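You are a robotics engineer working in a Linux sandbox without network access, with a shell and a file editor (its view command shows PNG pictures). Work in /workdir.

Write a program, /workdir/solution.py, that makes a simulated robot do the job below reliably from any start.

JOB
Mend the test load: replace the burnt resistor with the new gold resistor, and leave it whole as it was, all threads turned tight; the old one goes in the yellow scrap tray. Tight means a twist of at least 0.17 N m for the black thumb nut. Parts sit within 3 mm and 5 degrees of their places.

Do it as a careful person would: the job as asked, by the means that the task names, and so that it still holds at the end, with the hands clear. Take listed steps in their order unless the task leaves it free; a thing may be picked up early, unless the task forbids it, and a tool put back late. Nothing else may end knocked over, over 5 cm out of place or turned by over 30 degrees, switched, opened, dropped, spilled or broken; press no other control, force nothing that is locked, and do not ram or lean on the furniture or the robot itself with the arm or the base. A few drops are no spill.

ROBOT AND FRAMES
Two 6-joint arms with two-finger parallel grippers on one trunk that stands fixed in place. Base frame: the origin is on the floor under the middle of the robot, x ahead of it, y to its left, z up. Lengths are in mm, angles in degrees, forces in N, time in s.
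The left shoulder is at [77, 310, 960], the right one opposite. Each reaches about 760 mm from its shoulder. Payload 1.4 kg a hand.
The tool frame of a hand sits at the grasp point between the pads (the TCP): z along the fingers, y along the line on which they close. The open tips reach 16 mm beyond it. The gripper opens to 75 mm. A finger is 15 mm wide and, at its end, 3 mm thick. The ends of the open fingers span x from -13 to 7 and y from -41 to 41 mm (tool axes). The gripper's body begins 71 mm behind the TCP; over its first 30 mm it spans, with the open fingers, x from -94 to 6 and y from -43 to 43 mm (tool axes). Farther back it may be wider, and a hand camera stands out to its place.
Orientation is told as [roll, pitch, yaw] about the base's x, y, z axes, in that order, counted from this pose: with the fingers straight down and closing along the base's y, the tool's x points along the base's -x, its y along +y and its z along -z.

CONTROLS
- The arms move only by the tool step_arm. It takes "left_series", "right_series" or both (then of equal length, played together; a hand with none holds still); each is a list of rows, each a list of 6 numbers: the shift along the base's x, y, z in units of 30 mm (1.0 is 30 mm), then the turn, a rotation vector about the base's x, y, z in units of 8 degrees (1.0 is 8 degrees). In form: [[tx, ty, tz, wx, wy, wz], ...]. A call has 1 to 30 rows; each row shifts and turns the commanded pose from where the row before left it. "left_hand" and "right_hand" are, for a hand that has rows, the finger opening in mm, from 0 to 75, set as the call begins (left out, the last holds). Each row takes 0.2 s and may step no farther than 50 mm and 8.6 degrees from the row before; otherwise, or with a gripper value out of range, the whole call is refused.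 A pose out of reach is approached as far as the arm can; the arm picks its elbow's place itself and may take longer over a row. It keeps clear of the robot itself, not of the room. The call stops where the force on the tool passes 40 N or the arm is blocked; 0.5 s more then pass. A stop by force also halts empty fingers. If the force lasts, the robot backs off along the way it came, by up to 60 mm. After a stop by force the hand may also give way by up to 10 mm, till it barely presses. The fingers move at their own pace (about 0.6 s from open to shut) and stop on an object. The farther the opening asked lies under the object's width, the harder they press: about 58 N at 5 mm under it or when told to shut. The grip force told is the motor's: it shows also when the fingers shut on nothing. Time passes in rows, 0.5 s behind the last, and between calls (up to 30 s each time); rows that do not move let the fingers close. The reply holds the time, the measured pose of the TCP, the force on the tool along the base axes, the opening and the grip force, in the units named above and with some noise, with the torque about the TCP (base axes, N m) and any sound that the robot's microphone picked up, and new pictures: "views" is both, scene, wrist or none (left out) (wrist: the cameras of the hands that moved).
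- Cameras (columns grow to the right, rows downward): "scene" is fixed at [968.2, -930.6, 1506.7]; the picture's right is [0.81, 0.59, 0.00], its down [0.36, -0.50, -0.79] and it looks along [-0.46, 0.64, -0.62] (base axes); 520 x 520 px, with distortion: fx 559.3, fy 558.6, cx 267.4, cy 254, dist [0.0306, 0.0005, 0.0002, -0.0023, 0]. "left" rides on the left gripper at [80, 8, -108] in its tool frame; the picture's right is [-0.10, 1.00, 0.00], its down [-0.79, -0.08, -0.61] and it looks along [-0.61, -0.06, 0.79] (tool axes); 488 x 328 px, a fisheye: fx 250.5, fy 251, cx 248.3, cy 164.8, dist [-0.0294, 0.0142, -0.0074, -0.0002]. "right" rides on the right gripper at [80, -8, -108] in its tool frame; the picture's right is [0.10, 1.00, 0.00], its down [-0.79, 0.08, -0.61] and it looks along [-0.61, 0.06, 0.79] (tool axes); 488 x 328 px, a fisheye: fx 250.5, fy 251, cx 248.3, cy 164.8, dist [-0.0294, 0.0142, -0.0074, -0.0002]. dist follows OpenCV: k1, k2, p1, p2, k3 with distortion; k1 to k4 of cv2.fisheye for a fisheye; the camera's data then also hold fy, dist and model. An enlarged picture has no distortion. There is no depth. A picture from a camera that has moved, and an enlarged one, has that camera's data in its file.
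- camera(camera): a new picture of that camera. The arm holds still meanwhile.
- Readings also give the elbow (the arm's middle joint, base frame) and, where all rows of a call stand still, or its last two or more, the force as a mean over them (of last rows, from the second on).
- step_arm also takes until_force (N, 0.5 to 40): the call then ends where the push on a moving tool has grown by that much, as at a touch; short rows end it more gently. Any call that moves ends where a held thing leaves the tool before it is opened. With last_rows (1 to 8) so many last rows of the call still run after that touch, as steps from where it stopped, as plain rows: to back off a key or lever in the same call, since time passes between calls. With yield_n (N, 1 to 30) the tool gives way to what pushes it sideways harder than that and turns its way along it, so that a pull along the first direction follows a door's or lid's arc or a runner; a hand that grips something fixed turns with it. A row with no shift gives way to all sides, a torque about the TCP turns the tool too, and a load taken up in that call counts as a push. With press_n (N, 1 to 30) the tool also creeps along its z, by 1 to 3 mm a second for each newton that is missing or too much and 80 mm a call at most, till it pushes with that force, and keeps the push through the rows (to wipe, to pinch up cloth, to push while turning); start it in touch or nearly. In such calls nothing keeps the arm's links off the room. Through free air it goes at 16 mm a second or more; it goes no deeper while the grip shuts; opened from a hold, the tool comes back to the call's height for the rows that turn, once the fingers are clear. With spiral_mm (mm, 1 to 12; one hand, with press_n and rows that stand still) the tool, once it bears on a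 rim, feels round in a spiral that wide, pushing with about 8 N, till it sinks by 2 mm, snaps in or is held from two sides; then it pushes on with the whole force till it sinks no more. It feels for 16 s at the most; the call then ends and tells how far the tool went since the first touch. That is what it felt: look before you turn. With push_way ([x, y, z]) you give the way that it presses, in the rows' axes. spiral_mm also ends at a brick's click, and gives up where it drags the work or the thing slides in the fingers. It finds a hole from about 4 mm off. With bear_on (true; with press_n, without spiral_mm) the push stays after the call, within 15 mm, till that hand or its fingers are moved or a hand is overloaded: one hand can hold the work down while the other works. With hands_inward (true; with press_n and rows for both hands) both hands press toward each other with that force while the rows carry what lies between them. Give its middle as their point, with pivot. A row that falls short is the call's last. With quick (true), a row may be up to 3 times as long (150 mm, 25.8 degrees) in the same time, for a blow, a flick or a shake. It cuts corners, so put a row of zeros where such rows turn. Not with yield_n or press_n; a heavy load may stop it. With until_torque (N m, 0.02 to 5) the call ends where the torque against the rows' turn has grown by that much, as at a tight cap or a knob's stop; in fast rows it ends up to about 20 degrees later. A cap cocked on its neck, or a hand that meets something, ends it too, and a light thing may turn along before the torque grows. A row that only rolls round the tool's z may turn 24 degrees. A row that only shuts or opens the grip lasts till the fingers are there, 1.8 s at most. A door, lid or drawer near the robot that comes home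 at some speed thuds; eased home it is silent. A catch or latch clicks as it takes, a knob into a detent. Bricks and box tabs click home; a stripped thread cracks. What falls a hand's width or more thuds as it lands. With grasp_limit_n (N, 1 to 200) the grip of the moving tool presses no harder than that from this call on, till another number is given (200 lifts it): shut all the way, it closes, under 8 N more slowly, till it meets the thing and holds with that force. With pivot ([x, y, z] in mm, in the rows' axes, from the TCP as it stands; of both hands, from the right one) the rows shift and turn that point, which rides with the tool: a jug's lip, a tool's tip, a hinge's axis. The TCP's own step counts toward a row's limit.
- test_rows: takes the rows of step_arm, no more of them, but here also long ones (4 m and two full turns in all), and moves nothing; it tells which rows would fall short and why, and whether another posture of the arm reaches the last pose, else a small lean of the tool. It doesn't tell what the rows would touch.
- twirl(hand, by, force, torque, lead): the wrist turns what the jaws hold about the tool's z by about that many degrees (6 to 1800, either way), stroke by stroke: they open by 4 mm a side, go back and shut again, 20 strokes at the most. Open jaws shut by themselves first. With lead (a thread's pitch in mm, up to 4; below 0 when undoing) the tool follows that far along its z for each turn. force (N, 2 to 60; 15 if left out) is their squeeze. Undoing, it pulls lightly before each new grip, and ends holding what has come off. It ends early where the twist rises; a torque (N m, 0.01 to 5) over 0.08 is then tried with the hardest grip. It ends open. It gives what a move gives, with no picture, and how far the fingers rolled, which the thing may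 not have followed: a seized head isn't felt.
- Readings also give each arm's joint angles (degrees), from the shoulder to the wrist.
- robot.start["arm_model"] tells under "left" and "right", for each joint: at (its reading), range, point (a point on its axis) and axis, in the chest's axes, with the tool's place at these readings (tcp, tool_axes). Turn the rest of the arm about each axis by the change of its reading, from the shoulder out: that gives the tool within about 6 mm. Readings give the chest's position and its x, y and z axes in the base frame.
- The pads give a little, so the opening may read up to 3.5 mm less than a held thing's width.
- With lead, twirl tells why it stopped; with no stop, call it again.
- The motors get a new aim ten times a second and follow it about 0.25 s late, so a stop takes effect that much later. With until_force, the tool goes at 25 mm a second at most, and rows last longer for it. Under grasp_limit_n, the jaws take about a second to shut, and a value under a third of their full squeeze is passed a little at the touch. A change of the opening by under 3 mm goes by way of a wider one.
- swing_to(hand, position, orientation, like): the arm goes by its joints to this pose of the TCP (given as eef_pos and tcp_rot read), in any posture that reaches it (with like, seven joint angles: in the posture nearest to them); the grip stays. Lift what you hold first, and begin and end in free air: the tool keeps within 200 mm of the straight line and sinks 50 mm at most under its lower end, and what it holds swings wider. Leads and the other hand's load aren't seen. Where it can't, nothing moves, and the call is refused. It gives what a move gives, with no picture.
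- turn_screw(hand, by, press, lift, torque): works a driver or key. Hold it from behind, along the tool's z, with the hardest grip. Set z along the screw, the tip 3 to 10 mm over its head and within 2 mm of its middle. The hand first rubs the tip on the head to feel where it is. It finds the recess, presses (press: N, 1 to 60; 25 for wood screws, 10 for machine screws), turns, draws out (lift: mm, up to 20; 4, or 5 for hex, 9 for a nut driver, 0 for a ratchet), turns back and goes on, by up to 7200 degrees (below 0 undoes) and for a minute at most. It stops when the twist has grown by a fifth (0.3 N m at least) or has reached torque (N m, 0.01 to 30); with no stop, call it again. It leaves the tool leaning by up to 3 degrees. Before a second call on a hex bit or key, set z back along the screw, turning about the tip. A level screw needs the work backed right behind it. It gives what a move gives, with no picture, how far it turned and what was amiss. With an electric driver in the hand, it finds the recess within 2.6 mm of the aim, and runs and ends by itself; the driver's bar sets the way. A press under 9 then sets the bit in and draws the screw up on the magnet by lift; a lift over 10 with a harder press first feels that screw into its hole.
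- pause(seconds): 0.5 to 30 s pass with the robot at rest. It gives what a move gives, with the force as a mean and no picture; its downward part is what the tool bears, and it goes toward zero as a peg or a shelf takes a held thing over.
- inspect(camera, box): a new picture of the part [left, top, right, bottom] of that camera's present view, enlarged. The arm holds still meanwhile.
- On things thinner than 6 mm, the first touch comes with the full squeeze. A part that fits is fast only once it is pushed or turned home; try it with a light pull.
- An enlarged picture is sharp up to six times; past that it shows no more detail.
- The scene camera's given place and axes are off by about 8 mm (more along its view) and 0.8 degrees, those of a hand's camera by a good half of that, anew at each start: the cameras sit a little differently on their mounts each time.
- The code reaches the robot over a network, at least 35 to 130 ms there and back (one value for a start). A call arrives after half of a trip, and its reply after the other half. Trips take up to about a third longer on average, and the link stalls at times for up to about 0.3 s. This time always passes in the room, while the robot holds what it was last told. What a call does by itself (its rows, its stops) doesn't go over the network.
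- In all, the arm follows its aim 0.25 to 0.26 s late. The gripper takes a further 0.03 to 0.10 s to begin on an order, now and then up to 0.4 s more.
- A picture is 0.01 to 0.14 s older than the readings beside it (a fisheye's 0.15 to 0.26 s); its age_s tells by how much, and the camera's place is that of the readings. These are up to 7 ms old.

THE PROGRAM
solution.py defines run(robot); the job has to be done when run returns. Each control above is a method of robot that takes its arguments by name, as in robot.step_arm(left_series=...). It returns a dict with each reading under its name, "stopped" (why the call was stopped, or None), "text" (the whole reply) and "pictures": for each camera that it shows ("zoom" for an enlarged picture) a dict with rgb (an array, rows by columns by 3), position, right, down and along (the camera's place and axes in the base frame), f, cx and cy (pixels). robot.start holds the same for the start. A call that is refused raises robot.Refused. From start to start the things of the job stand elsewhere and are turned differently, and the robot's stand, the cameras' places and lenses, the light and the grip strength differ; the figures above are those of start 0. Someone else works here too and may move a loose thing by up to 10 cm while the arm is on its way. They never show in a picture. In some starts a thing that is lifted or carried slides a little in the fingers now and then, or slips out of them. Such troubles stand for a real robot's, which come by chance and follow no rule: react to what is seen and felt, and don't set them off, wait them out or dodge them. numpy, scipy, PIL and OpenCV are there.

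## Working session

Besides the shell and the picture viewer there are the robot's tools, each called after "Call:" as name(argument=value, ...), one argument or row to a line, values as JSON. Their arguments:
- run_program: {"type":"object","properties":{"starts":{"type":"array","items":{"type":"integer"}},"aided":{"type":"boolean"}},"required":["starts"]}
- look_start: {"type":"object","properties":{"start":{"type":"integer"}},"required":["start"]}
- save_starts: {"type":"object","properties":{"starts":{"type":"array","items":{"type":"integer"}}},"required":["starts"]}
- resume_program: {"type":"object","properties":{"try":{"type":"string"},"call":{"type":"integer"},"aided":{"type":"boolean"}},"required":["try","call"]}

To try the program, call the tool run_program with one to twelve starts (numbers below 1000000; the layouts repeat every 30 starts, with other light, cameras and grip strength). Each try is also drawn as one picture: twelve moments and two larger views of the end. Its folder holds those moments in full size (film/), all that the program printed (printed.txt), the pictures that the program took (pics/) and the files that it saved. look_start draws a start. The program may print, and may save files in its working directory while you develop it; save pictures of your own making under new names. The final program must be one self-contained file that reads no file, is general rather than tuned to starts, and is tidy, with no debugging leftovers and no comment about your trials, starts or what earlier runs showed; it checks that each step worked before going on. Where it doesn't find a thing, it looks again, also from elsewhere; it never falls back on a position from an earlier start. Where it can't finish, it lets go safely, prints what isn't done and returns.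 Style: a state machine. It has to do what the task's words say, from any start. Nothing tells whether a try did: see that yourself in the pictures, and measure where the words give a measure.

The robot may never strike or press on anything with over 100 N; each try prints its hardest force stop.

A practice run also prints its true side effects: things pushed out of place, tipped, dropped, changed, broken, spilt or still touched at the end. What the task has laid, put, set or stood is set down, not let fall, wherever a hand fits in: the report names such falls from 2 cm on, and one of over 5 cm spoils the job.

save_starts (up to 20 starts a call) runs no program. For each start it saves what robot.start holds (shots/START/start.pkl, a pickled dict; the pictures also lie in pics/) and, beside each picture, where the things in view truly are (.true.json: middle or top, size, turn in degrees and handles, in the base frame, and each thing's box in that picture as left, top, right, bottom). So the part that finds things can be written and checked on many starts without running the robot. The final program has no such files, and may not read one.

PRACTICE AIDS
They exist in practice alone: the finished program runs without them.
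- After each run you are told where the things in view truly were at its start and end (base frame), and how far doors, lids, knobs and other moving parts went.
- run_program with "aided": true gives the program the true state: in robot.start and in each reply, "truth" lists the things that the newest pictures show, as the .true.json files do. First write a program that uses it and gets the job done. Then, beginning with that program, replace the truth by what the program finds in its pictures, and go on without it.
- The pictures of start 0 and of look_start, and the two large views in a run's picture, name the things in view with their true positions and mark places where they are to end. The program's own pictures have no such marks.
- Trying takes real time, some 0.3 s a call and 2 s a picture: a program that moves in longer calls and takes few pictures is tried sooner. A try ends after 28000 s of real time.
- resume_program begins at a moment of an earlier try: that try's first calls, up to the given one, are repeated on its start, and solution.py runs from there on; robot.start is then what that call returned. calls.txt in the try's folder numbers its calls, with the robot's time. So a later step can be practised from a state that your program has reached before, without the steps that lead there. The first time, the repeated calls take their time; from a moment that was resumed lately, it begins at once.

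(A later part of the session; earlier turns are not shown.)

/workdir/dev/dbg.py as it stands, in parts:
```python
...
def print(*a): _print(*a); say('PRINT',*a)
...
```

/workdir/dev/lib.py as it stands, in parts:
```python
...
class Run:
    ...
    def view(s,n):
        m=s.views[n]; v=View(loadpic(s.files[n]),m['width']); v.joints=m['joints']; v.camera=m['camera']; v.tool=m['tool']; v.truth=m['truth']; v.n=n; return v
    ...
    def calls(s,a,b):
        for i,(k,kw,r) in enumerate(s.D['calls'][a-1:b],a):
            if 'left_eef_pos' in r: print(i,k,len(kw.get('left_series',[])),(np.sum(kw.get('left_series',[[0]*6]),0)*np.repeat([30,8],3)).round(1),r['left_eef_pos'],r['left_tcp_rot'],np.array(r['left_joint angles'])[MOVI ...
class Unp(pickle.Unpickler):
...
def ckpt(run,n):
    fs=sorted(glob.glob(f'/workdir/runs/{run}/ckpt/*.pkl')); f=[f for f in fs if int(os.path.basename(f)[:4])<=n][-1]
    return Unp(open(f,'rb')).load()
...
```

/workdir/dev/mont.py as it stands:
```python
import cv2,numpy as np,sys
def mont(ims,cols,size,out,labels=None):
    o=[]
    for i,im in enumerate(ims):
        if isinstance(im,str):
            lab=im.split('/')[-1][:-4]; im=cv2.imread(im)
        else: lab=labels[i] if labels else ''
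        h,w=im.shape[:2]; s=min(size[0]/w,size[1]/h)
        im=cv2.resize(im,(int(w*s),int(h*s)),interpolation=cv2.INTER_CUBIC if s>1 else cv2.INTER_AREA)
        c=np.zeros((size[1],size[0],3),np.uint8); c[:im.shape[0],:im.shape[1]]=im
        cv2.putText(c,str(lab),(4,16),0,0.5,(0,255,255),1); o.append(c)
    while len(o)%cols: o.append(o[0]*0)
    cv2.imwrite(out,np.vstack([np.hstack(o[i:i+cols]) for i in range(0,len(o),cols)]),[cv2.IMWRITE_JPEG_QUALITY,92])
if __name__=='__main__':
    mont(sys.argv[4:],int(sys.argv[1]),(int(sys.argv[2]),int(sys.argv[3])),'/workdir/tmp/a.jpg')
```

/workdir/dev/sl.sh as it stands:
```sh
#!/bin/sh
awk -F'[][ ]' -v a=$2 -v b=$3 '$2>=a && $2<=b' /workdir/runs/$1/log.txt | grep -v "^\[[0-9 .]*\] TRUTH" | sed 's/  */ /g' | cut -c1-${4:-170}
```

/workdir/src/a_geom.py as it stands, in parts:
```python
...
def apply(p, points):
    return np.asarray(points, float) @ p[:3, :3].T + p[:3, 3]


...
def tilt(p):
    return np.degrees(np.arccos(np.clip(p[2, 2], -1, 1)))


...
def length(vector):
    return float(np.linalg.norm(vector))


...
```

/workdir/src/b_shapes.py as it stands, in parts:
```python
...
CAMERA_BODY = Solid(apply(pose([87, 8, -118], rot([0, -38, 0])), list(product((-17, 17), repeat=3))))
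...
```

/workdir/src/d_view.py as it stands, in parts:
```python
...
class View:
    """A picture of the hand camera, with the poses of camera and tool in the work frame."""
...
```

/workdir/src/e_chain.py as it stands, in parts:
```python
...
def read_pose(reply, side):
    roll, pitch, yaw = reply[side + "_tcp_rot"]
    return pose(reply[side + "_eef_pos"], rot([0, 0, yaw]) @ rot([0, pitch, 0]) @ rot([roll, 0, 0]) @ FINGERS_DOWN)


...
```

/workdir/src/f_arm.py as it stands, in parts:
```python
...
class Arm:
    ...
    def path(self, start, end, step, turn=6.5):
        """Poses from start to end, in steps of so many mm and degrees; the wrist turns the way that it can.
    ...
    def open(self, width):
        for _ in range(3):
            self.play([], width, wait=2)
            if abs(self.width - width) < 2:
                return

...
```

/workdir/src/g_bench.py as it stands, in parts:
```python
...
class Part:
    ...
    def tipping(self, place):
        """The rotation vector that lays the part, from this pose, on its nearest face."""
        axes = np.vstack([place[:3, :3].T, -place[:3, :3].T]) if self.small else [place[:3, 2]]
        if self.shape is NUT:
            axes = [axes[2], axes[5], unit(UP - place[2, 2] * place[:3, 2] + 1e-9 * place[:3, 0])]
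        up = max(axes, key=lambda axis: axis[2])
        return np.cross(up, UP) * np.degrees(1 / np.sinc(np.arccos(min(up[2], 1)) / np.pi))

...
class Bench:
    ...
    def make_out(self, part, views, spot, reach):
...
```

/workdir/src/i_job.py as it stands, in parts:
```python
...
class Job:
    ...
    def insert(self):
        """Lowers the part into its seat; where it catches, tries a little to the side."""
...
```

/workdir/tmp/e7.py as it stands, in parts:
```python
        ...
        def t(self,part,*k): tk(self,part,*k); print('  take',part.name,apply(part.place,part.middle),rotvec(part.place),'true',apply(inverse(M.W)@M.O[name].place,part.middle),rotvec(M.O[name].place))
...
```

```bash
cd /workdir; cat src/d_view.py; cat src/c_parts.py
```

```text
# ------------------------------------------------------------------ pictures

Fit = namedtuple("Fit", "pose support count information")


def camera_pose(picture):
    left, _, right = np.linalg.svd(np.array([picture["right"], picture["down"], picture["along"]], float).T)
    return pose(picture["position"], left @ right)


def sample(image, pixels, method=cv2.INTER_CUBIC):
    """The colours at an array of pixel positions."""
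    grid = np.asarray(pixels, np.float32).reshape(len(pixels), -1, 2)
    return cv2.remap(image, grid, None, method, borderMode=cv2.BORDER_REPLICATE).reshape(*np.shape(pixels)[:-1], 4)


class View:
    """A picture of the hand camera, with the poses of camera and tool in the work frame."""

    def __init__(self, picture, width):
        self.image = np.dstack([picture["rgb"], np.min(picture["rgb"], 2)]).astype(np.float32)
        self.focal = np.array([picture["f"], picture.get("fy", picture["f"])], float)
        self.centre = np.array([picture["cx"], picture["cy"]], float)
        self.fisheye = np.asarray(picture["dist"], float) if picture.get("model") == "fisheye" else None
        self.reading, self.hand = camera_pose(picture), Shape([GRIPPER_BODY, *finger_solids(width)])
        self.joints = self.camera = self.tool = None

    @property
    def eye(self):
        return self.camera[:3, 3]

    def bent(self, angle):
        return np.polyval(np.r_[self.fisheye[::-1], 1], angle * angle)

    def project(self, points):
        local = (np.atleast_2d(points) - self.eye) @ self.camera[:3, :3]
        if self.fisheye is None:
            return local[:, :2] / np.maximum(local[:, 2:], 1e-3) * self.focal + self.centre
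        radius = np.hypot(local[:, 0], local[:, 1]) + 1e-9
        angle = np.minimum(np.arctan2(radius, local[:, 2]), 1.45)
        return local[:, :2] * (angle * self.bent(angle) / radius)[:, None] * self.focal + self.centre

    def on_plane(self, pixels, z):
        """Where the rays through these pixels meet the level z."""
        plane = (np.atleast_2d(pixels) - self.centre) / self.focal
        if self.fisheye is not None:
            angle = radius = np.hypot(*plane.T) + 1e-9
            for _ in range(6):
                angle = radius / self.bent(angle)
            plane = plane * (np.tan(np.minimum(angle, 1.5)) / radius)[:, None]
        rays = np.c_[plane, np.ones(len(plane))] @ self.camera[:3, :3].T
        return self.eye + rays * ((z - self.eye[2]) / np.minimum(rays[:, 2], -1e-3))[:, None]

    def sees(self, points, others=()):
        """Tells for each point whether it is in the picture and hidden by neither the hand nor the others."""
        pixels = self.project(points)
        seen = (pixels > 3).all(1) & (pixels < np.array(self.image.shape[1::-1]) - 4).all(1)
        if self.fisheye is not None:
            seen &= np.hypot(*((pixels - self.centre) / self.focal).T) < 1.0
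        toward = self.eye - points
        clear = points + 3 * toward / np.linalg.norm(toward, axis=1)[:, None]
        for shape, place, ends in [(self.hand, self.tool, points)] + [(*other, clear) for other in others]:
            back = inverse(place)
            seen[seen] = ~shape.hides(apply(back, self.eye), apply(back, ends[seen]), 1.0)
        return seen

    def colours(self, points):
        """The colours at an array of points."""
        return sample(self.image, self.project(points.reshape(-1, 3)).reshape(*points.shape[:-1], 2))

    def scale(self, point):
        """Pixels to the mm at this point."""
        return self.focal[0] / length(point - self.eye)

    def visible_edges(self, shape, place, others, with_marks=True):
        rows = shape.edges(apply(inverse(place), self.eye), with_marks)
        return rows[self.sees(apply(place, rows[:, :3]), others)]

    def expected(self, rows, place):
        """Where the edge samples fall in the picture, and their outward normals there."""
        points = apply(place, rows[:, :3])
        pixels = self.project(points)
        way = self.project(points + .2 * rows[:, 3:6] @ place[:3, :3].T) - pixels
        out = self.project(points + .2 * rows[:, 6:9] @ place[:3, :3].T) - pixels
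        normals = np.c_[-way[:, 1], way[:, 0]] / (np.hypot(*way.T)[:, None] + 1e-12)
        return pixels, normals * np.where((normals * out).sum(1) < 0, -1, 1)[:, None]

    def edges_near(self, pixels, normals, tints, reach):
        """Finds along each normal the place where the tint drops most."""
        span = max(2, round(reach / 5), round(self.focal[0] / 500))
        offsets = np.arange(-2 * round(reach) - span - 1, 2 * round(reach) + span + 2) / 2
        lines = pixels[:, None] + offsets[:, None] * normals[:, None]
        aside = np.c_[-normals[:, 1], normals[:, 0]][:, None] * span / 2
        profile = (sum(sample(self.image, lines + k * aside) for k in (-1, 0, 1)) * tints[:, None]).sum(2) / 3
        drops, offsets = profile[:, :-2 * span] - profile[:, 2 * span:], offsets[span:-span]
        peaks = (drops[:, 1:-1] >= drops[:, :-2]) & (drops[:, 1:-1] >= drops[:, 2:])
        best = 1 + np.argmax(drops[:, 1:-1] * peaks * np.exp(-.5 * (offsets[1:-1] / reach) ** 2), 1)
        before, at, after = (drops[np.arange(len(best)), best + k] for k in (-1, 0, 1))
        fine = np.clip(.25 * (before - after) / np.minimum(before - 2 * at + after, -1e-6), -.5, .5)
        return pixels + (offsets[best] + fine)[:, None] * normals, (at > 3) & (at >= before) & (at >= after)

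    def likely_places(self, rows, guess, search, turn):
        """The few poses, shifted by up to search and turned by up to turn, whose edges match the picture best."""
        middle = apply(guess, rows[:, :3].mean(0))
        stride = max(1.0, search * self.scale(middle) / 16)
        smooth = cv2.GaussianBlur(self.image, (0, 0), stride)
        steps = np.arange(-search * self.scale(middle), search * self.scale(middle) + .1, stride)
        shifts = np.stack(np.meshgrid(steps, steps), -1)
        to_space = np.linalg.pinv((self.project(middle + np.eye(3)) - self.project(middle)).T)
        turns = round(turn * np.ptp(rows[:, :2], axis=0).max() / 300)
        peaks = []
        for depth, yaw in product((-.6, 0, .6), np.linspace(-turn, turn, 2 * turns + 1) if turns else [0]):
            place = pose(depth * search * unit(middle - self.eye)) @ about(middle, yaw * UP) @ guess
            pixels, normals = self.expected(rows, place)
            spots = pixels[:, None, None] + shifts
            inner, outer = (sample(smooth, spots + k * stride * normals[:, None, None], cv2.INTER_LINEAR) for k in (-1, 1))
            score = np.tanh(np.einsum("nijc,nc->nij", inner - outer, rows[:, 9:]) / 15).mean(0)
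            score *= 1 - .1 * (shifts ** 2).sum(2) / steps[0] ** 2
            peaks += [(score[i, j], pose(to_space @ shifts[i, j]) @ place)
                      for i, j in np.argwhere(score >= cv2.dilate(score, np.ones((5, 5))))]
        return [place for _, place in sorted(peaks, key=lambda peak: -peak[0])[:4]]

    def refine(self, shape, place, guess, spread, others, reach):
        """Draws a shape's edges onto those in the picture that lie within reach."""
        prior, scale = np.diag(1 / np.square(spread)), self.scale(apply(place, shape.corners.mean(0)))
        finest = max(1.5, .5 * scale)
        for window in [*np.geomspace(max(reach * scale, finest), finest, 4 if reach < 3 else 8), finest]:
            rows = self.visible_edges(shape, place, others, window <= max(2.5 * scale, finest + .01))
            if len(rows) < 8:
                return Fit(guess, 0.0, 0, np.zeros((6, 6)))
            pixels, normals = self.expected(rows, place)
            found, good = self.edges_near(pixels, normals, rows[:, 9:], window)
            for _ in range(3):
                points = apply(place, rows[:, :3])
                errors = ((self.project(points) - found) * normals).sum(1)
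                rates = np.stack([((self.project(points + .01 * axis) - found) * normals).sum(1) - errors
                                  for axis in np.eye(3)], 1) / .01
                slopes = np.c_[rates, np.radians(np.cross(points - place[:3, 3], rates))]
                weights = good / (1 + (3 * errors / window) ** 2) ** 2 / (window / 3) ** 2
                information = slopes.T @ (slopes * weights[:, None])
                pull = slopes.T @ (weights * errors) + prior @ difference(guess, place)
                place = moved(place, -np.linalg.solve(information + prior, pull))
        matched = normals[good & (np.abs(errors) < .65 * finest)]
        shares = np.linalg.eigvals(np.linalg.solve(normals.T @ normals + np.eye(2), matched.T @ matched))
        return Fit(place, float(shares.real.min()), len(matched), information)

    def fit(self, shape, guess, spread, others=(), search=0.0, turn=0.0, reach=1.5):
        """Fits a shape to the picture. spread: how far guess may be off, in its three shifts and three turns.

        The support of the result is the share of its edges that were found, in the direction where it is least.
        """
        rows = self.visible_edges(shape, guess, others)
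        starts = [guess]
        if search and len(rows) >= 8:
            starts += self.likely_places(rows[::len(rows) // 150 + 1], guess, search, turn)
        return max((self.refine(shape, start, guess, spread, others, reach) for start in starts),
                   key=lambda fit: fit.support * fit.count / (1 + .02 * length(difference(guess, fit.pose) / spread) ** 2))


def best(fits):
    return max(fits, key=lambda fit: fit.support * fit.count, default=Fit(np.eye(4), 0.0, 0, np.zeros((6, 6))))


# The parts. Each has its origin in the middle of its underside.
BOARD_TOP, SOCKET_FLOOR, SOCKET_RIM, SINK_SEAT, COVER_SEAT, NUT_SEAT, STUD_TOP = 8.0, 16.0, 21.2, 36.0, 52.0, 55.0, 63.0
STUD_Y, SOCKET_YS, THREAD_PITCH, THREAD_LENGTH, TRAY_FLOOR = 72.0, (-42.0, 0.0, 42.0), 1.0, 6.0, 4.0
FIN_XS = np.linspace(-17, 17, 7)


def case_shape(gold_ys):
    """The open case, in the work frame, with gold resistors in these sockets."""
    solids = [Prism(rectangle(0, 0, 91.6, 175.6), BOARD_TOP, SOCKET_FLOOR - 1)]
    for side in (-1, 1):
        solids += [Prism(rectangle(0, side * 86.1, 91.8, 3.7), BOARD_TOP, COVER_SEAT),
                   Prism(rectangle(side * 44.05, 0, 3.7, 170), BOARD_TOP, 31.8),
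                   Prism(circle(0, side * STUD_Y, 3, 8), BOARD_TOP, STUD_TOP)]
    lines = (((0, 87.95, 52.15), (44, 87.95, 52.15), (0, 1, 0), GREY, 3),
             ((0, 84.25, 52.15), (44, 84.25, 52.15), (0, -1, 0), GREY, 4),
             ((45.9, 85, 52.15), (45.9, 87.2, 52.15), (1, 0, 0), GREY, .7),
             ((45.9, 0, 31.8), (45.9, 82, 31.8), (1, 0, 0), GREY, 4),
             ((42.2, 0, 31.8), (42.2, 82, 31.8), (-1, 0, 0), GREY, 5),
             ((46, 0, 9.65), (46, 66, 9.65), (1, 0, -1), RED, 5),
             ((0, 88, 9.65), (26, 88, 9.65), (0, 1, -1), RED, 4))
    solids += [Prism(rectangle(0, y, 60, 22.6), BOARD_TOP, SOCKET_RIM + .8) for y in SOCKET_YS]
    solids += [Prism(rectangle(0, y, 55.8, 17.75), SOCKET_FLOOR, SINK_SEAT, GOLD, 1.5, 1) for y in gold_ys]
    return Shape(solids, [mirrored(edge(*line)) for line in lines] + [label_mark(y, SOCKET_FLOOR) for y in gold_ys])


def label_mark(y, z):
    return mark(rectangle(0, y, 50, 14.05), z + 20.5, LIGHT, 2.5, 1)


BOARD = Shape([Prism(rectangle(-10, 0, 170, 470), 0, BOARD_TOP)])
BRACKETS = Shape([Prism(rectangle(x, y, 24, 24), BOARD_TOP, 20) for x, y in product((-41, 41), (-83, 83))])
STUD = Shape([Prism(circle(0, 0, 3), 0.5, 7, GREY, 1)])
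COVER = Shape([Prism(rectangle(0, 0, 92, 176), 0, 3, RED, 2.5, 1), Prism(rectangle(0, 0, 13, 54), 3, 24)],
              [mark(rectangle(x, y, 24, 3.2), 3, (-1, 0, 0, 0), 8, 1) for x in (-26, 26) for y in range(-56, 57, 8)])
COVER_HANDLE = Shape(COVER.solids[1:])
NUT = Shape([Prism(circle(0, 0, 7), 0, 3), Prism(circle(0, 0, 12.25, 48), 3, 15, DARK)],
            [mark(circle(0, 0, 3.35), 15, DARK)])
SINK = Shape([Prism(rectangle(0, 0, 36, 160), 0, 4, DARK, 3, 1), Prism(rectangle(0, 0, 35.8, 120), 4, 15.8)],
             [edge((x + side, -58, 16), (x + side, 58, 16), (side, 0, 0), GREY, 12)
              for x in FIN_XS for side in (-1, 1) if abs(x + side) < 17]
             + [edge((x - .6, side * 60, 16), (x + .6, side * 60, 16), (0, side, 0), GREY, .6)
                for x in FIN_XS for side in (-1, 1)],
             [edge((-17, side * 80, 4), (17, side * 80, 4), (0, side, 0), GREY, 2) for side in (-1, 1)]
             + [edge((x - .6, side * 60, 4), (x + .6, side * 60, 4), (0, side, 0), DARK, .6)
                for x in FIN_XS for side in (-1, 1)]
             + [mark(circle(0, side * STUD_Y, 4)[::-1], 4, GREY) for side in (-1, 1)])
BLOCK = Shape([Prism(rectangle(0, 0, 56, 19), .5, 19.5, GOLD, 1.5, 1)])
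RESISTOR = Shape([Prism(rectangle(0, 0, 55.8, 17.75), 0, 20, GOLD, 1.5, 1)], [label_mark(0, 0)])
BURNT = Shape([Prism(rectangle(0, 0, 56, 18), 0, 20, SOOTY, 1.5, 1)])
TRAY_OUTLINE = Shape([Prism(rectangle(0, 0, 120, 90), 0, 26, GOLD, 3, 7)])
TRAY = Shape([Prism(rectangle(0, side * 42.5, 120, 5), 0, 26) for side in (-1, 1)]
             + [Prism(rectangle(side * 57.5, 0, 5, 90), 0, 26) for side in (-1, 1)])
```

```bash
cd /workdir; cat > dev/o1.py <<'E'
import sys; sys.path.insert(0,'/workdir/dev')
from lib import *
def load_out(run,n=None,key=None):
    R=Run(run); res=[]
    for f in sorted(glob.glob(f'/workdir/runs/{run}/outs/*.pkl')):
        if n is not None and int(os.path.basename(f)[:4])!=n: continue
        bench,part,views,spot,reach,true=Unp(open(f,'rb')).load()
        if key and key not in part.name: continue
        for v in views: v.image=R.view(v.n).image
        res.append((int(os.path.basename(f)[:4]),bench,part,views,spot,reach,true))
    return res
if __name__=='__main__':
  for s in sys.argv[2:]:
    for n,bench,part,views,spot,reach,true in load_out(f'{sys.argv[1]}_start{s}',key='new'):
        rec=[]; f0=View.fit
        def f(self,*a,**k): r=f0(self,*a,**k); rec.append(r); return r
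        View.fit=f; ok=bench.make_out(part,views,spot,reach); View.fit=f0
        print(s,n,ok,apply(part.place,part.middle),round(tilt(part.place),1),true[-1:])
        for v,own in part.looks: print('    ',apply(own,part.middle),part.tipping(own),[round(r.support,2) for r in rec if length(apply(r.pose,part.middle)-apply(own,part.middle))<.01])
E
python3 dev/o1.py 017 7 11 12 13 15 17 19 20 24
```

```text
7 32 True [-56.53 118.1   18.  ] 0.0 [([-56.0, 118.0, 18.0], -108.0, 0)]
     [-56.38 118.35  17.53] [ 5.1 -2.9  0. ] [0.68]
     [-55.04 117.65  15.86] [ 2.92  0.24 -0.  ] [0.71]
     [-55.64 118.2   17.06] [-4.79  0.58  0.  ] [0.73]
11 29 True [ 66.21 172.28  18.  ] 0.0 [([66.0, 167.0, 18.0], 16.0, 0)]
     [ 67.67 165.87   9.89] [ 0.02  1.68 -0.  ] [0.49]
     [ 72.95 167.86  17.33] [-0.31  5.07  0.  ] [0.48]
     [ 63.97 172.09  18.24] [-2.64  6.33  0.  ] [0.77, 0.77]
12 29 True [-27.17 172.53  18.  ] 0.0 [([-28.0, 169.0, 18.0], -105.0, 0)]
     [-28.6  169.68  18.3 ] [ 4.52 -2.65  0.  ] [0.76]
     [-21.3  169.16  15.59] [-1.78  3.42  0.  ] [0.84]
     [-27.   172.98  17.98] [-6.3   0.37  0.  ] [0.73, 0.73, 0.73]
13 29 True [ 20.09 192.6   20.  ] 5.5 [([20.0, 192.0, 18.0], -38.0, 0)]
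     [ 21.04 189.99  15.05] [ 2.57  5.27 -0.  ] [0.44]
     [ 26.21 191.55  14.91] [ 2.79  6.88 -0.  ] [0.55]
     [ 20.13 192.45  20.73] [ 4.38  3.07 -0.  ] [0.69]
15 29 True [ 26.39 145.    22.67] 6.6 [([29.0, 143.0, 18.0], -179.0, 0)]
     [ 26.83 144.08  19.42] [-3.01  5.16  0.  ] [0.82]
     [ 32.94 141.19  17.76] [ 1.03  9.98 -0.  ] [0.5]
     [ 28.34 146.38  17.87] [ 0.97  6.33 -0.  ] [0.65, 0.65]
17 32 True [-89.2 102.9  18. ] 0.0 [([-88.0, 103.0, 18.0], -145.0, 0)]
     [-88.53 104.11  18.92] [ 1.41 -5.62  0.  ] [0.7]
     [-85.43 100.63  12.02] [-0.83  0.63  0.  ] [0.76]
     [-87.47 102.95  16.9 ] [-5.22  3.8   0.  ] [0.68]
19 29 True [ 26.68 214.33  19.36] 6.7 [([25.0, 214.0, 18.0], 19.0, 0)]
     [ 26.66 214.67  19.4 ] [-3.89  4.24  0.  ] [0.82]
     [ 32.82 212.65  14.23] [-1.22 10.    0.  ] [0.54]
     [ 27.57 215.65  16.85] [-1.12  6.42  0.  ] [0.67]
20 31 True [-93.2  119.92  17.62] 5.3 [([-93.0, 120.0, 18.0], 37.0, 0)]
     [-90.58 114.87   7.92] [ 2.29  0.35 -0.  ] [0.49]
     [-94.96 120.57  18.55] [-7.59  5.72  0.  ] [0.45]
     [-93.2  120.08  17.9 ] [-0.86  7.19  0.  ] [0.76]
24 29 True [ 15.19 299.96  15.37] 0.0 [([20.0, 297.0, 10.0], -91.0, 0)]
     [ 16.76 298.67  11.57] [ 5.21 -2.36  0.  ] [0.77]
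     [ 25.51 299.99   6.65] [-0.1   4.58  0.  ] [0.94]
     [ 15.74 301.83  10.81] [-5.33 -1.92  0.  ] [0.78, 0.78]
```

```bash
cd /workdir; dev/sl.sh 017_start8 33 39 200 | grep -v " fit "; dev/sl.sh 017_start8 56 62 200 | grep -v " fit "; cat src/f_arm.py
```

```text
[33 61.5] approach.go at [-117.1 -37.4 37.7] [-3. 40. 0.] err [-0.2 2. -0.9 0.3 0.2 0.4] F [ 0.1 -1.2 1. ] M [0.03 0.02 0.07] w 72.3 0.0
[34 63.3] approach.settle at [-116.9 -38.3 31.7] [-3. 40. -0.] err [-0.1 1.2 -1.1 -0. 0. 0.3] F [-0.7 0.2 1.1] M [0.03 0.02 0.04] w 72.3 0.1
[35 63.3] convinces new resistor True 0.59 96
[35 63.3] SEE new resistor (array([-115.8, -39.4, 8.9]), 87, 90) TRUE [([-118.0, -39.0, 9.0], 177.0, 90)]
[35 63.3] STATE grasp | find the new resistor and lay it face up tries 0.25
[36 65.5] grasp.settle at [-115.8 -38.4 32.2] [-3. 40. -0.] err [-0. 1. -0.6 -0.1 -0.1 -0.1] F [-0.5 -0.1 1.9] M [0.03 0. 0.03] w 72.3 0.0
[37 67.3] grasp.settle at [-115.8 -38.7 32.2] [-3. 40. -0.] err [-0.1 0.7 -0.6 -0. -0.2 0.1] F [-1.1 -0.5 1.7] M [0.04 0.03 0.1 ] w 72.3 0.1
[38 68.4] grasp.feel at [-115.8 -39. 26.9] [-3. 40. -0.] err [-0. 0.2 -0.4 -0. -0. -0. ] F [-0.7 0.3 0.8] M [0.02 0.04 0. ] w 72.3 0.1
[39 69.4] grasp.feel at [-116.6 -39.9 24.6] [-4. 40. -0.] err [-0.9 -0.7 2.7 -0. 0.1 -0.4] F [ 1.1 -0.8 6.5] M [ 0.1 0.83 -0.05] w 72.3 0.1
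[39 69.4] PRINT Could not find the new resistor and lay it face up: the fingers met something
[39 69.4] STATE recover | find the new resistor and lay it face up tries 1.25
[56 101.8] convinces new resistor True 0.56 96
[56 101.8] SEE new resistor (array([-116.7, -39. , 8.9]), 87, 90) TRUE [([-118.0, -39.0, 9.0], 177.0, 90)]
[56 101.8] STATE grasp | find the new resistor and lay it face up tries 1.5
[57 104.1] grasp.settle at [-117.3 -38.4 34.1] [-3. 29. 0.] err [-0.6 0.6 2.1 0.2 -0.1 -0.1] F [-0.3 -0.6 1.2] M [0.01 0. 0.04] w 72.2 0.1
[58 105.9] grasp.settle at [-116.5 -38.6 32.9] [-3. 29. 0.] err [ 0.3 0.4 0.9 0.1 0.2 -0. ] F [-2. 1.7 -0.1] M [ 0.02 -0.04 0.09] w 72.2 0.0
[59 106.9] grasp.feel at [-116.5 -38.9 27.3] [-3. 29. 0.] err [ 0.2 -0.1 0.4 0.2 0.3 -0.1] F [-0.5 0.1 1.3] M [0.01 0. 0.03] w 72.2 0.0
[60 108.1] grasp.feel at [-117.4 -38.3 22. ] [-3. 29. 0.] err [-0.7 0.6 0.3 0.1 0.2 -0.1] F [ 0.6 -0.9 1.3] M [0.09 0.06 0. ] w 72.2 0.0
[61 109.1] grasp.feel at [-117.1 -38.8 17.1] [-3. 29. -0.] err [-0.5 0.1 0.8 -0. 0.1 -0.2] F [-0.5 0.5 1.7] M [0.03 0.02 0.02] w 72.2 0.0
[62 111.5] grasp.shut at [-117.7 -39.1 16.4] [-3. 29. 0.] err [-1. -0.2 0.1 0.1 0.2 -0.3] F [ 1.1 0.3 -0.3] M [ 0. -0.01 0. ] w 55.0 40.0
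[62 111.5] STATE lift | find the new resistor and lay it face up tries 1.5
# ------------------------------------------------------------------ moving and looking

JOINT_DRAG = np.array([0.17, 0.17, 0.25, 0.4, 0.35, 0.35])    # how far friction lets each joint trail its command


class Arm:
    """One arm with its gripper and camera. Poses are in the work frame."""

    def __init__(self, robot, side):
        self.robot, self.side = robot, side
        self.calibration = Calibration(robot.start, side)
        self.chain = self.calibration.chain
        self.lens = View(robot.start["pictures"][side], 0)
        self.lead, self.sounds = np.zeros(6), []
        self.note(robot.start)
        self.aim, self.command = self.joints, self.chain.place(self.joints)

    def note(self, reply):
        side = self.side
        told = np.array(reply[side + "_joint angles"], float)[MOVING_JOINTS]
        exact = self.chain.solve(read_pose(reply, side), told)
        self.joints = told if exact is None else exact
        self.width, self.squeeze = reply[side + "_width"], reply[side + "_grip_force"]
        self.force, self.moment = np.array(reply[side + "_wrist_force"]), np.array(reply[side + "_moment"])
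        self.listen(reply)

    def listen(self, reply):
        self.sounds += re.findall("snap|pop", str(reply.get("heard")))
        return reply

    def adopt(self, share=1.0):
        """Takes it that the command is off by this share of what the arm has missed its aim."""
        self.aim = self.aim + share * (self.joints - self.aim)
        self.command = self.chain.place(self.aim + self.lead)

    @property
    def tool(self):
        return self.calibration.tool(self.joints)

    @property
    def point(self):
        return apply(self.tool, GRIP_POINT)

    @property
    def foot(self):
        """A point on the axis round which the whole arm swings."""
        return apply(self.calibration.origin, self.chain.points[0])

    def bearing(self, point):
        x, y, _ = (point - self.foot).T
        return np.degrees(np.arctan2(y, x))

    @property
    def snapped(self):
        """Whether the last thing heard of the sockets was a snap."""
        return self.sounds[-1:] == ["snap"]

    def margin(self, target):
        return self.chain.margin(self.calibration.joints_for(target))

    def above(self, tool, height):
        """A pose that is higher by so much, and leans more if the arm would not reach it else."""
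        if height < 1:
            return tool
        point, (yaw, lean, roll) = apply(tool, GRIP_POINT) + height * UP, hand_angles(tool)
        return max((hand_at(point, yaw, lean + more, roll) for more in range(0, 31, 6)),
                   key=lambda target: min(self.margin(target), 0))

    def over(self, point, turn=0.0):
        """A pose to look from: at the point or as near to it as the arm gets, leaning no more than it must."""
        back = unit((self.foot - point) * [1, 1, 0])
        return self.first_in_reach(hand_at(point + short * back, self.bearing(point) + turn, lean)
                                   for short, lean in product(range(0, 400, 25), (8, 16, 24)))

    def facing(self, point, turn, lean):
        """A pose to look at a point from one side; from farther off and less from the side if the arm must."""
        return self.first_in_reach(
            flat(*point, self.bearing(point) + turn * (1 - short / 400)) @ pose([-short, 0, 0])
            @ hand_at(np.zeros(3), 0, lean + more) @ pose([0, 0, -125])
            for short, more in product(range(0, 400, 20), (0, 8, 16, -8)))

    def first_in_reach(self, poses):
        for target in poses:
            if self.margin(target) >= 0:
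                return target
        raise Setback("no place to look from is in reach")

    def joints_at(self, target, near):
        joints = self.calibration.joints_for(target, near)
        if self.chain.margin(joints, 0) < -2:
            raise Setback("a pose on the way is out of reach")
        return joints

    def drive(self, plan, opening=None, **options):
        """Runs through joint angles, one set a row. Each joint is led by its drag."""
        aim, lead, command, rows = self.aim, self.lead, self.command, []
        for joints in plan:
            aim, lead = joints, np.clip(lead + 4 * (joints - aim), -JOINT_DRAG, JOINT_DRAG)
            change = difference(command, self.chain.place(aim + lead))
            count = int(max(length(change[:3]) / 48, length(change[3:]) / 8.2) / (3 if "quick" in options else 1)) + 1
            step = np.r_[(change[:3] / count).round(1), (change[3:] / count).round(2)]
            command = moved(command, count * step)
            rows += [(step / np.repeat([30, 8], 3)).tolist()] * count
        if opening is not None:
            options[self.side + "_hand"] = float(opening)
        for first in range(0, len(rows), 30):
            reply = self.robot.step_arm(**{self.side + "_series": rows[first:first + 30]}, **options)
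            self.note(reply)
            if reply["stopped"]:
                self.lead = np.zeros(6)
                self.adopt()
                raise Setback("the arm was stopped: " + reply["stopped"])
        self.aim, self.lead, self.command = aim, lead, command

    def play(self, path, opening=None, wait=0, **options):
        """Runs through poses, one a row, after some rows at rest."""
        plan = [self.aim] * (wait + 1)
        for target in path:
            plan.append(self.joints_at(target, plan[-1]))
        self.drive(plan[1:], opening, **options)

    def path(self, start, end, step, turn=6.5):
        """Poses from start to end, in steps of so many mm and degrees; the wrist turns the way that it can.

        They lie on a straight line, unless that leaves the arm's reach.
        """
        ends = []
        for tool in (start, end):
            point, angles = apply(tool, GRIP_POINT), hand_angles(tool)
            angles[0] = self.bearing(point) + wrap(angles[0] - self.bearing(point))
            ends.append(np.r_[point, angles])
        change = ends[1] - ends[0]
        count = int(max(length(change[:3]) / step, np.abs(change[3:]).sum() / turn)) + 1
        straight = [hand_at(p[:3], *p[3:]) for p in np.linspace(*ends, count + 1)[1:]]
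        if all(self.margin(tool) > -12 for tool in straight[1:-1:2]):
            return straight
        return [self.calibration.tool(joints)
                for joints in np.linspace(self.joints_at(start, None), self.joints_at(end, None), count + 1)[1:]]

    def go(self, *targets, step=30.0, **options):
        """Moves through free air."""
        stops = [self.calibration.tool(self.aim), *targets]
        legs = [self.path(a, b, step) for a, b in zip(stops, stops[1:]) if length(difference(a, b)) > .01]
        self.play([tool for leg in legs for tool in leg + leg[-1:]], **options)
        if length(self.point - apply(targets[-1], GRIP_POINT)) > 12:
            self.adopt()
            raise Setback("the arm did not get where it was sent")

    def settle(self, target, tolerance=.8):
        """Comes down to a pose, again and again till friction lets it end there.

        Each joint arrives from one side, so that its play always lies the same way.
        """
        joints = self.joints_at(target, self.aim)
        run_up = self.joints_at(raised(target, 5), joints) - joints
        run_up += np.where(run_up < -.03, -.5, .5)
        for attempt in range(7):
            self.drive([joints + share * run_up for share in (1, 1, .7, .4, .15, 0)])
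            miss = length((self.point - apply(target, GRIP_POINT)) * [1, 1, .4])
            self.adopt(.3 if miss < 2 else .7)
            if miss < tolerance + .1 * attempt:
                return

    def feel(self, height, step, give, up=UP):
        """Moves straight up or down and tells whether it got there. It stops where it trails by give, or at a snap."""
        start, before, heard = self.calibration.tool(self.aim), self.point, len(self.sounds)
        way, distance = np.sign(height) * up, abs(height)
        for part in np.linspace(0, distance, int(distance / step) + 2)[1:]:
            self.play([pose((part - min(step, distance) * rest) * way) @ start for rest in (.3, 0)])
            if part - (self.point - before) @ way > give or (height < 0 and "snap" in self.sounds[heard:]):
                return False
        return True

    def relax(self):
        """Takes the push off whatever the hand touches."""
        self.aim, self.lead = self.joints, np.zeros(6)
        self.drive([self.aim] * 2)

    def shut(self, force):
        self.play([], 0, wait=6, grasp_limit_n=force)

    def open(self, width):
        for _ in range(3):
            self.play([], width, wait=2)
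            if abs(self.width - width) < 2:
                return

    def view(self, picture):
        view = View(picture, self.width)
        exact = self.chain.solve(view.reading @ inverse(self.calibration.nominal_mount), self.joints)
        view.joints = self.joints if exact is None else exact
        return self.calibration.place(view)

    def look(self):
        """The camera's whole picture."""
        return self.view(self.listen(self.robot.camera(camera=self.side))["pictures"][self.side])

    def look_at(self, points, border=8.0):
        """An enlarged picture of what lies within border of these points."""
        self.lens.joints = self.joints
        lens = self.calibration.place(self.lens)
        size = np.array(lens.image.shape[1::-1])
        pixels = np.clip(lens.project(points), 0, size)
        half = np.minimum(np.maximum(np.ptp(pixels, axis=0) / 2 + border * lens.scale(points.mean(0)), 36), size / 2)
        middle = np.clip((pixels.min(0) + pixels.max(0)) / 2, half, size - half)
        box = [int(value) for value in np.r_[middle - half, middle + half]]
        return self.view(self.listen(self.robot.inspect(camera=self.side, box=box))["pictures"]["zoom"])
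```

```bash
cd /workdir; python3 - <<'E'
import sys; sys.path.insert(0,'dev')
from lib import *
R=Run('017_start8'); R.calls(36,41); R.calls(59,62)
j=ckpt('017_start8',35); print(j.arm.calibration.origin[:3,3]); print(j.arm.chain.low if hasattr(j.arm.chain,'low') else '')
print([ (t['name'],t.get('centre'),t.get('size')) for t in R.D['truth']])
E
cat src/e_chain.py | sed -n 1,75p; grep -n "WRIST\|GRIPPER_BODY" src/b_shapes.py; ls runs/017_start8 runs/017_start8/film
```

```text
36 step_arm 6 [ 1.2 -0.1  0.4  0.  -0.1 -0.5] [281.0, 102.1, 845.8] [-5.7, -40.6, 0.8] [ 51.  -4. 148.   4. 117.  42.] [-0.5, -0.1, 1.9] 72.3 
37 step_arm 6 [-0.  -0.3  0.2  0.   0.   0. ] [280.9, 101.7, 845.8] [-5.6, -40.7, 0.9] [ 51.  -4. 148.   4. 117.  42.] [-1.1, -0.5, 1.7] 72.3 
38 step_arm 2 [-0.3 -0.2 -5.2 -0.  -0.   0. ] [280.9, 101.4, 840.5] [-5.6, -40.6, 0.8] [ 52.  -3. 148.   3. 117.  42.] [-0.7, 0.3, 0.8] 72.3 
39 step_arm 2 [-0.2 -0.3 -5.3 -0.  -0.   0. ] [280.0, 100.5, 838.3] [-5.6, -40.5, 0.4] [ 52.  -3. 148.   2. 117.  42.] [1.1, -0.8, 6.5] 72.3 
40 step_arm 2 [-0.1 -0.8  4.3 -0.  -0.1 -0.2] [280.1, 99.7, 840.9] [-5.7, -40.6, 0.4] [ 52.  -3. 148.   3. 117.  42.] [0.1, 2.2, -0.7] 72.3 
41 step_arm 7 [ 1.2  0.1 54.   0.1 -0.1 -0.2] [280.7, 99.7, 894.9] [-5.6, -40.5, 0.3] [ 52. -11. 140.  19. 117.  42.] [0.1, -0.2, -1.1] 72.3 
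59 step_arm 2 [-0.3 -0.2 -5.3 -0.  -0.   0. ] [283.1, 101.3, 841.4] [-4.3, -29.4, 0.2] [ 46.   1. 139.  16. 108.  41.] [-0.5, 0.1, 1.3] 72.2 
60 step_arm 2 [-0.2 -0.3 -5.2 -0.  -0.   0. ] [282.1, 101.9, 836.1] [-4.5, -29.5, 0.3] [ 46.   2. 140.  14. 108.  41.] [0.6, -0.9, 1.3] 72.2 
61 step_arm 2 [-0.3 -0.2 -5.3 -0.  -0.   0. ] [282.3, 101.4, 831.3] [-4.6, -29.6, 0.3] [ 46.   2. 140.  12. 108.  41.] [-0.5, 0.5, 1.7] 72.2 
62 step_arm 6 [0. 0. 0. 0. 0. 0.] [281.7, 101.1, 830.6] [-4.5, -29.5, 0.1] [ 46.   3. 140.  12. 108.  41.] [1.1, 0.3, -0.3] 55.0 
[-418.69 -124.02 -798.56]

[('black heat sink', [410.0, 150.0, 844.0], [160.0, 36.0, 16.0]), ('red vented cover', [410.0, 150.0, 864.0], [176.0, 92.0, 24.0]), ('gold resistor', [410.0, 192.0, 826.0], [18.0, 56.0, 20.0]), ('gold resistor', [350.0, 361.0, 818.0], [18.0, 56.0, 20.0]), ('gold resistor', [410.0, 108.0, 826.0], [18.0, 56.0, 20.0]), ('black thumb nut', [410.0, 222.0, 863.0], [25.0, 25.0, 15.0]), ('black thumb nut', [410.0, 78.0, 863.0], [25.0, 25.0, 15.0]), ('scrap tray', None, [84.0, 114.0]), ('test load leaflet', [388.0, -417.0, 933.0], [420.0, 193.0, 265.0]), ('test load case', [410.0, 150.0, 835.0], [176.0, 92.0, 55.0]), ('teal kit board', [400.0, 150.0, 806.0], [470.0, 170.0, 13.0]), ('coin cell marked B', [553.0, 414.0, 802.0], [20.0, 20.0, 3.0]), ('coin cell marked C', [565.0, 378.0, 802.0], [20.0, 20.0, 3.0]), ('coin cell marked A', [565.0, 450.0, 802.0], [20.0, 20.0, 3.0]), ('coin cell tester', [590.0, 570.0, 811.0], [96.0, 62.0, 23.0]), ('bronze pocket drive', [670.0, 440.0, 804.0], [78.0, 57.0, 8.0])]
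# ------------------------------------------------------------------ the arm's geometry

GRIP_POINT = np.array([-2.0, 0.0, 11.0])    # the middle of the pads' ends, in the tool frame
MOVING_JOINTS = [0, 1, 3, 4, 5, 6]
JOINT_RESERVE = np.array([[8, 8], [8, 8], [38, 25], [12, 12], [20, 20], [9, 9]])    # kept from the limits in plans


def read_pose(reply, side):
    roll, pitch, yaw = reply[side + "_tcp_rot"]
    return pose(reply[side + "_eef_pos"], rot([0, 0, yaw]) @ rot([0, pitch, 0]) @ rot([roll, 0, 0]) @ FINGERS_DOWN)


def hand_at(point, yaw, lean, roll=0.0):
    """The tool pose with the pads' ends at a point; lean tips the wrist back, toward the camera's side."""
    turn = rot([0, 0, yaw]) @ rot([0, -lean, 0]) @ rot([roll, 0, 0]) @ FINGERS_DOWN
    return pose(point - turn @ GRIP_POINT, turn)


def hand_angles(tool):
    """Yaw, lean and roll of a tool pose, or of several."""
    x, y, z = (tool[..., :3, :3] @ FINGERS_DOWN).T
    return np.degrees([np.arctan2(x[1], x[0]), np.arctan2(x[2], np.hypot(x[0], x[1])), np.arctan2(y[2], z[2])])


def hand_above(tips, yaw, lean):
    """The tool pose over the origin that has the fingers' lowest corner at the height tips."""
    tool = hand_at(np.zeros(3), yaw, lean)
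    return raised(tool, tips - apply(tool, [[6, 0, 16], [-6, 0, 16]])[:, 2].min())


class Chain:
    """An arm's joints as the motors read them, in the base frame."""

    def __init__(self, start, side):
        model = {key: np.array(value, float) for key, value in start["arm_model"][side].items()}
        chest = pose(start["chest position"], np.array(start["chest axes"], float).T)
        self.zero, self.limits = model["at"][MOVING_JOINTS], model["range"][MOVING_JOINTS]
        self.points = apply(chest, model["point"][MOVING_JOINTS])
        self.axes = np.array([unit(chest[:3, :3] @ axis) for axis in model["axis"][MOVING_JOINTS]])
        self.tool = read_pose(start, side)

    def links(self, joints):
        result = [np.eye(4)]
        for point, axis, angle in zip(self.points, self.axes, joints - self.zero):
            result.append(result[-1] @ about(point, axis * angle))
        return result

    def place(self, joints):
        return self.links(joints)[-1] @ self.tool

    def bearing(self, p):
        x, y = p[:2, 3] - self.points[0, :2]
        return np.degrees(np.arctan2(y, x))

    def solve(self, target, joints=None):
        """The joint angles that reach a pose, nearest to the given ones; None if there are none."""
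        if joints is None:
            swing = self.bearing(target) - self.bearing(self.tool)
            turns = np.array([swing, 0, 0, 0, 0, heading(target) - heading(self.tool) - swing])
            joints = wrap(self.zero + turns * np.sign(self.axes[:, 2]))
        for _ in range(15):
            links = np.array(self.links(joints))
            tool = links[-1] @ self.tool
            error = difference(tool, target)
            if length(error) < .02:
                return joints
            axes = np.einsum("nij,nj->ni", links[:-1, :3, :3], self.axes)
            points = np.einsum("nij,nj->ni", links[:-1, :3, :3], self.points) + links[:-1, :3, 3]
            slopes = np.c_[np.radians(np.cross(axes, tool[:3, 3] - points)), axes].T
            step = np.linalg.solve(slopes.T @ slopes + 1e-4 * np.eye(6), slopes.T @ error)
            joints = joints + step / max(1, np.abs(step).max() / 25)
        return None

    def margin(self, joints, reserve=JOINT_RESERVE):
        """By how many degrees the joints stay within their range, less a reserve."""
126:GRIPPER_BODY = Prism(rectangle(-44, 0, 100, 120), -200, -71)
128:WRIST = Shape([GRIPPER_BODY, CAMERA_BODY])
runs/017_start8:
calls.txt
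ckpt
dbg.pkl
film
film.png
log.txt
outs
pics
printed.txt
solution.py

runs/017_start8/film:
00_0s.png
01_14s.png
02_26s.png
03_37s.png
04_54s.png
05_66s.png
06_76s.png
07_92s.png
08_104s.png
09_112s.png
10_127s.png
11_137s.png
```

```bash
cd /workdir; sed -n 120,129p src/b_shapes.py; python3 - <<'E'
import sys; sys.path.insert(0,'dev')
from lib import *
j=ckpt('017_start8',35); print(j.arm.chain.limits)
ims=[cv2.imread('runs/017_start8/film/'+f) for f in ('05_66s.png','09_112s.png')]
print(ims[0].shape); cv2.imwrite('tmp/a.jpg',np.hstack(ims))
E
```

```text
             ((3, -.28, 16), (-4, -.28, 16), (0, -1, 0), 1.4), ((-8, -.32, 13), (-16, -.68, 1.5), (0, -1, 0), 2.8))
    half = np.array([0, width / 2, 0])
    return Shape([], [mirrored(edge(a + half, b + half, out, (.3, -.65, -.65, 0), step), ((1, 1), (1, -1)))
                      for a, b, out, step in lines])


GRIPPER_BODY = Prism(rectangle(-44, 0, 100, 120), -200, -71)
CAMERA_BODY = Solid(apply(pose([87, 8, -118], rot([0, -38, 0])), list(product((-17, 17), repeat=3))))
WRIST = Shape([GRIPPER_BODY, CAMERA_BODY])

[[-148.  173.]
 [ -88.  118.]
 [   2.  175.]
 [ -88.   88.]
 [   2.  178.]
 [-118.  118.]]
(400, 640, 3)
```

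View /workdir/tmp/a.jpg

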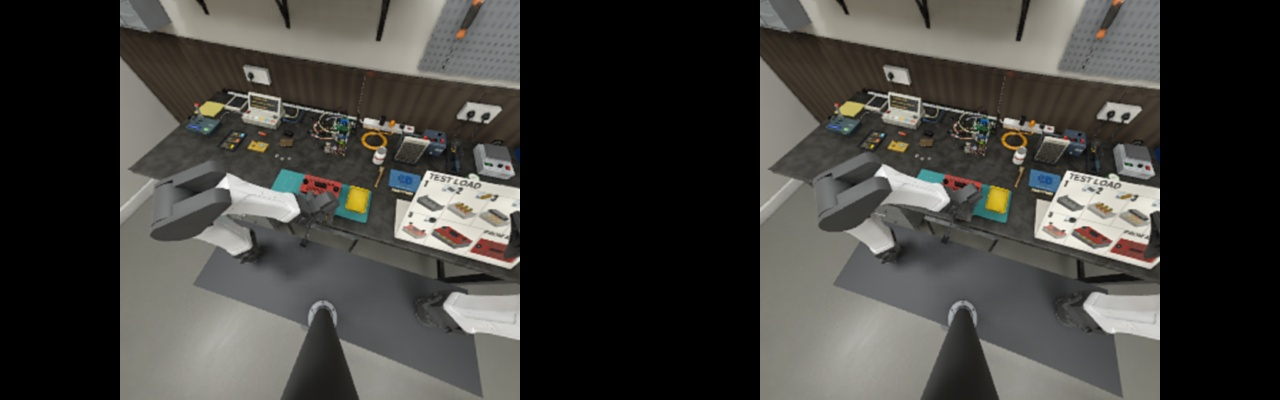

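```bash
cd /workdir; python3 - <<'E'
import cv2,numpy as np
a=cv2.imread('runs/017_start8/film.png'); print(a.shape)
b=cv2.imread('shots/8/pics/000_scene.png'); print(b.shape)
cv2.imwrite('tmp/a.jpg',cv2.resize(b,None,fx=1.7,fy=1.7,interpolation=cv2.INTER_CUBIC))
E
```

```text
(1000, 1280, 3)
(520, 520, 3)
```

View /workdir/tmp/a.jpg

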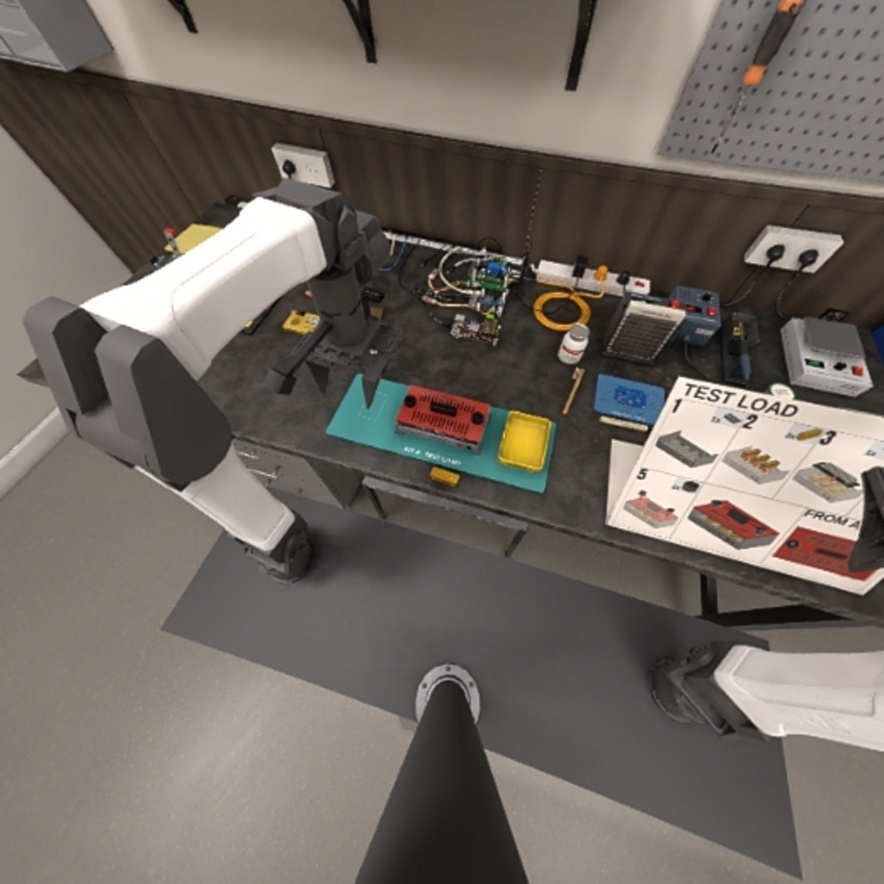

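```bash
cd /workdir; python3 - <<'E'
import cv2,numpy as np,json,pickle
S=pickle.load(open('shots/8/start.pkl','rb'))
m=S['arm_model']['left']; print(np.array(m['point'])[:2],S['chest position'])
d=json.load(open('shots/8/pics/000_scene.json')); print({k:v for k,v in d.items() if k!='rgb'})
R=np.array([d['right'],d['down'],d['along']]).T; p=np.array(d['position'])
K=np.array([[d['f'],0,d['cx']],[0,d.get('fy',d['f']),d['cy']],[0,0,1]]); dist=np.array(d.get('dist',[0]*5),float)
def bp(u,v,z):
    q=np.array([[[(u+.5)/1.7-.5,(v+.5)/1.7-.5]]],float)
    x=(cv2.fisheye.undistortPoints(q,K,dist) if d.get('model')=='fisheye' else cv2.undistortPoints(q,K,dist))[0,0]; r=R@[x[0],x[1],1]
    return (p+r*(z-p[2])/r[2]).round()
for z in (860,880,893,900):
    print(z,[bp(u,v,z) for u,v in ((161,628),(803,879),(768,640),(400,527),(250,500),(285,560),(690,690),(448,692))])
E
```

```text
[[ 60.  300.  -40.9]
 [ 79.9 297.6   0. ]] [-0.0, -0.0, 960.0]
{'position': [23.7, 19.7, 1481.0], 'right': [0.2724, -0.9622, 0.0], 'down': [-0.8298, -0.2349, -0.5062], 'along': [0.487, 0.1379, -0.8624], 'f': 217.2, 'cx': 267.4, 'cy': 254.0, 'fy': 216.9, 'dist': [0.0306, 0.0005, 0.0002, -0.0023, 0], 'model': 'radial', 'age_s': 0.025}
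860 [array([-60., 439., 860.]), array([ -70., -406.,  860.]), array([ 164., -409.,  860.]), array([170., 157., 860.]), array([146., 424., 860.]), array([ 71., 316., 860.]), array([  70., -300.,  860.]), array([-24.,  15., 860.])]
880 [array([-57., 425., 880.]), array([ -67., -393.,  880.]), array([ 159., -395.,  880.]), array([165., 153., 880.]), array([142., 411., 880.]), array([ 70., 306., 880.]), array([  69., -290.,  880.]), array([-23.,  16., 880.])]
893 [array([-55., 417., 893.]), array([ -65., -384.,  893.]), array([ 156., -386.,  893.]), array([162., 150., 893.]), array([139., 403., 893.]), array([ 69., 300., 893.]), array([  68., -283.,  893.]), array([-22.,  16., 893.])]
900 [array([-54., 412., 900.]), array([ -64., -379.,  900.]), array([ 155., -382.,  900.]), array([161., 149., 900.]), array([138., 398., 900.]), array([ 68., 297., 900.]), array([  67., -280.,  900.]), array([-21.,  16., 900.])]
```

```bash
cd /workdir; python3 - <<'E'
import sys; sys.path.insert(0,'dev')
from lib import *
R=Run('017_start8'); j=ckpt('017_start8',39); T=j.arm.tool
print(apply(T,CAMERA_BODY.corners)+[410,150,800])
j=ckpt('017_start8',62); T=j.arm.tool
print((apply(T,CAMERA_BODY.corners)+[410,150,800]).min(0))
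# lowest camera corner over the stand in all runs
import glob
for d in sorted(glob.glob('runs/01[4567]_start*')):
    try: R=Run(d[5:])
    except Exception as e: continue
    lo=(1e9,)
    for i,(k,kw,r) in enumerate(R.D['calls'],1):
        if 'left_eef_pos' in r:
            P=apply(read_pose(r,'left'),CAMERA_BODY.corners); P=P[P[:,0]<175]
            if len(P) and P[:,2].min()<lo[0]: lo=(P[:,2].min().round(),i,P[P[:,2].argmin()].round(),r['left_wrist_force'],r['left_moment'])
    if lo[0]<915: print(d,lo)
E
```

```text
[[128.93 111.93 886.41]
 [162.11 109.74 879.34]
 [131.17 145.86 886.4 ]
 [164.35 143.66 879.33]
 [121.87 112.38 853.16]
 [155.06 110.19 846.09]
 [124.11 146.31 853.14]
 [157.3  144.11 846.07]]
[129.58 107.83 864.33]
runs/014_start10 (np.float64(898.0), 297, array([172., 327., 898.]), [0.2, -0.4, 1.9], [0.01, 0.03, 0.02])
runs/014_start29 (np.float64(872.0), 309, array([170., 387., 872.]), [-5.8, 1.0, 17.0], [0.16, 0.0, -0.07])
runs/015_start10 (np.float64(887.0), 295, array([169., 291., 887.]), [2.1, 0.8, 0.6], [0.03, 0.13, 0.01])
runs/015_start8 (np.float64(849.0), 29, array([153., 137., 849.]), [1.0, -1.0, 4.5], [0.12, 0.53, 0.01])
runs/016_start10 (np.float64(886.0), 294, array([169., 290., 886.]), [-2.5, 0.2, -0.1], [-0.01, 0.0, -0.01])
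runs/016_start14 (np.float64(888.0), 285, array([135., 114., 888.]), [-0.2, -0.5, 1.2], [0.01, -0.01, 0.05])
runs/016_start29 (np.float64(872.0), 304, array([167., 392., 872.]), [-3.6, 0.3, 16.8], [0.13, 0.12, 0.0])
runs/017_start8 (np.float64(849.0), 39, array([152., 134., 849.]), [1.1, -0.8, 6.5], [0.1, 0.83, -0.05])
```

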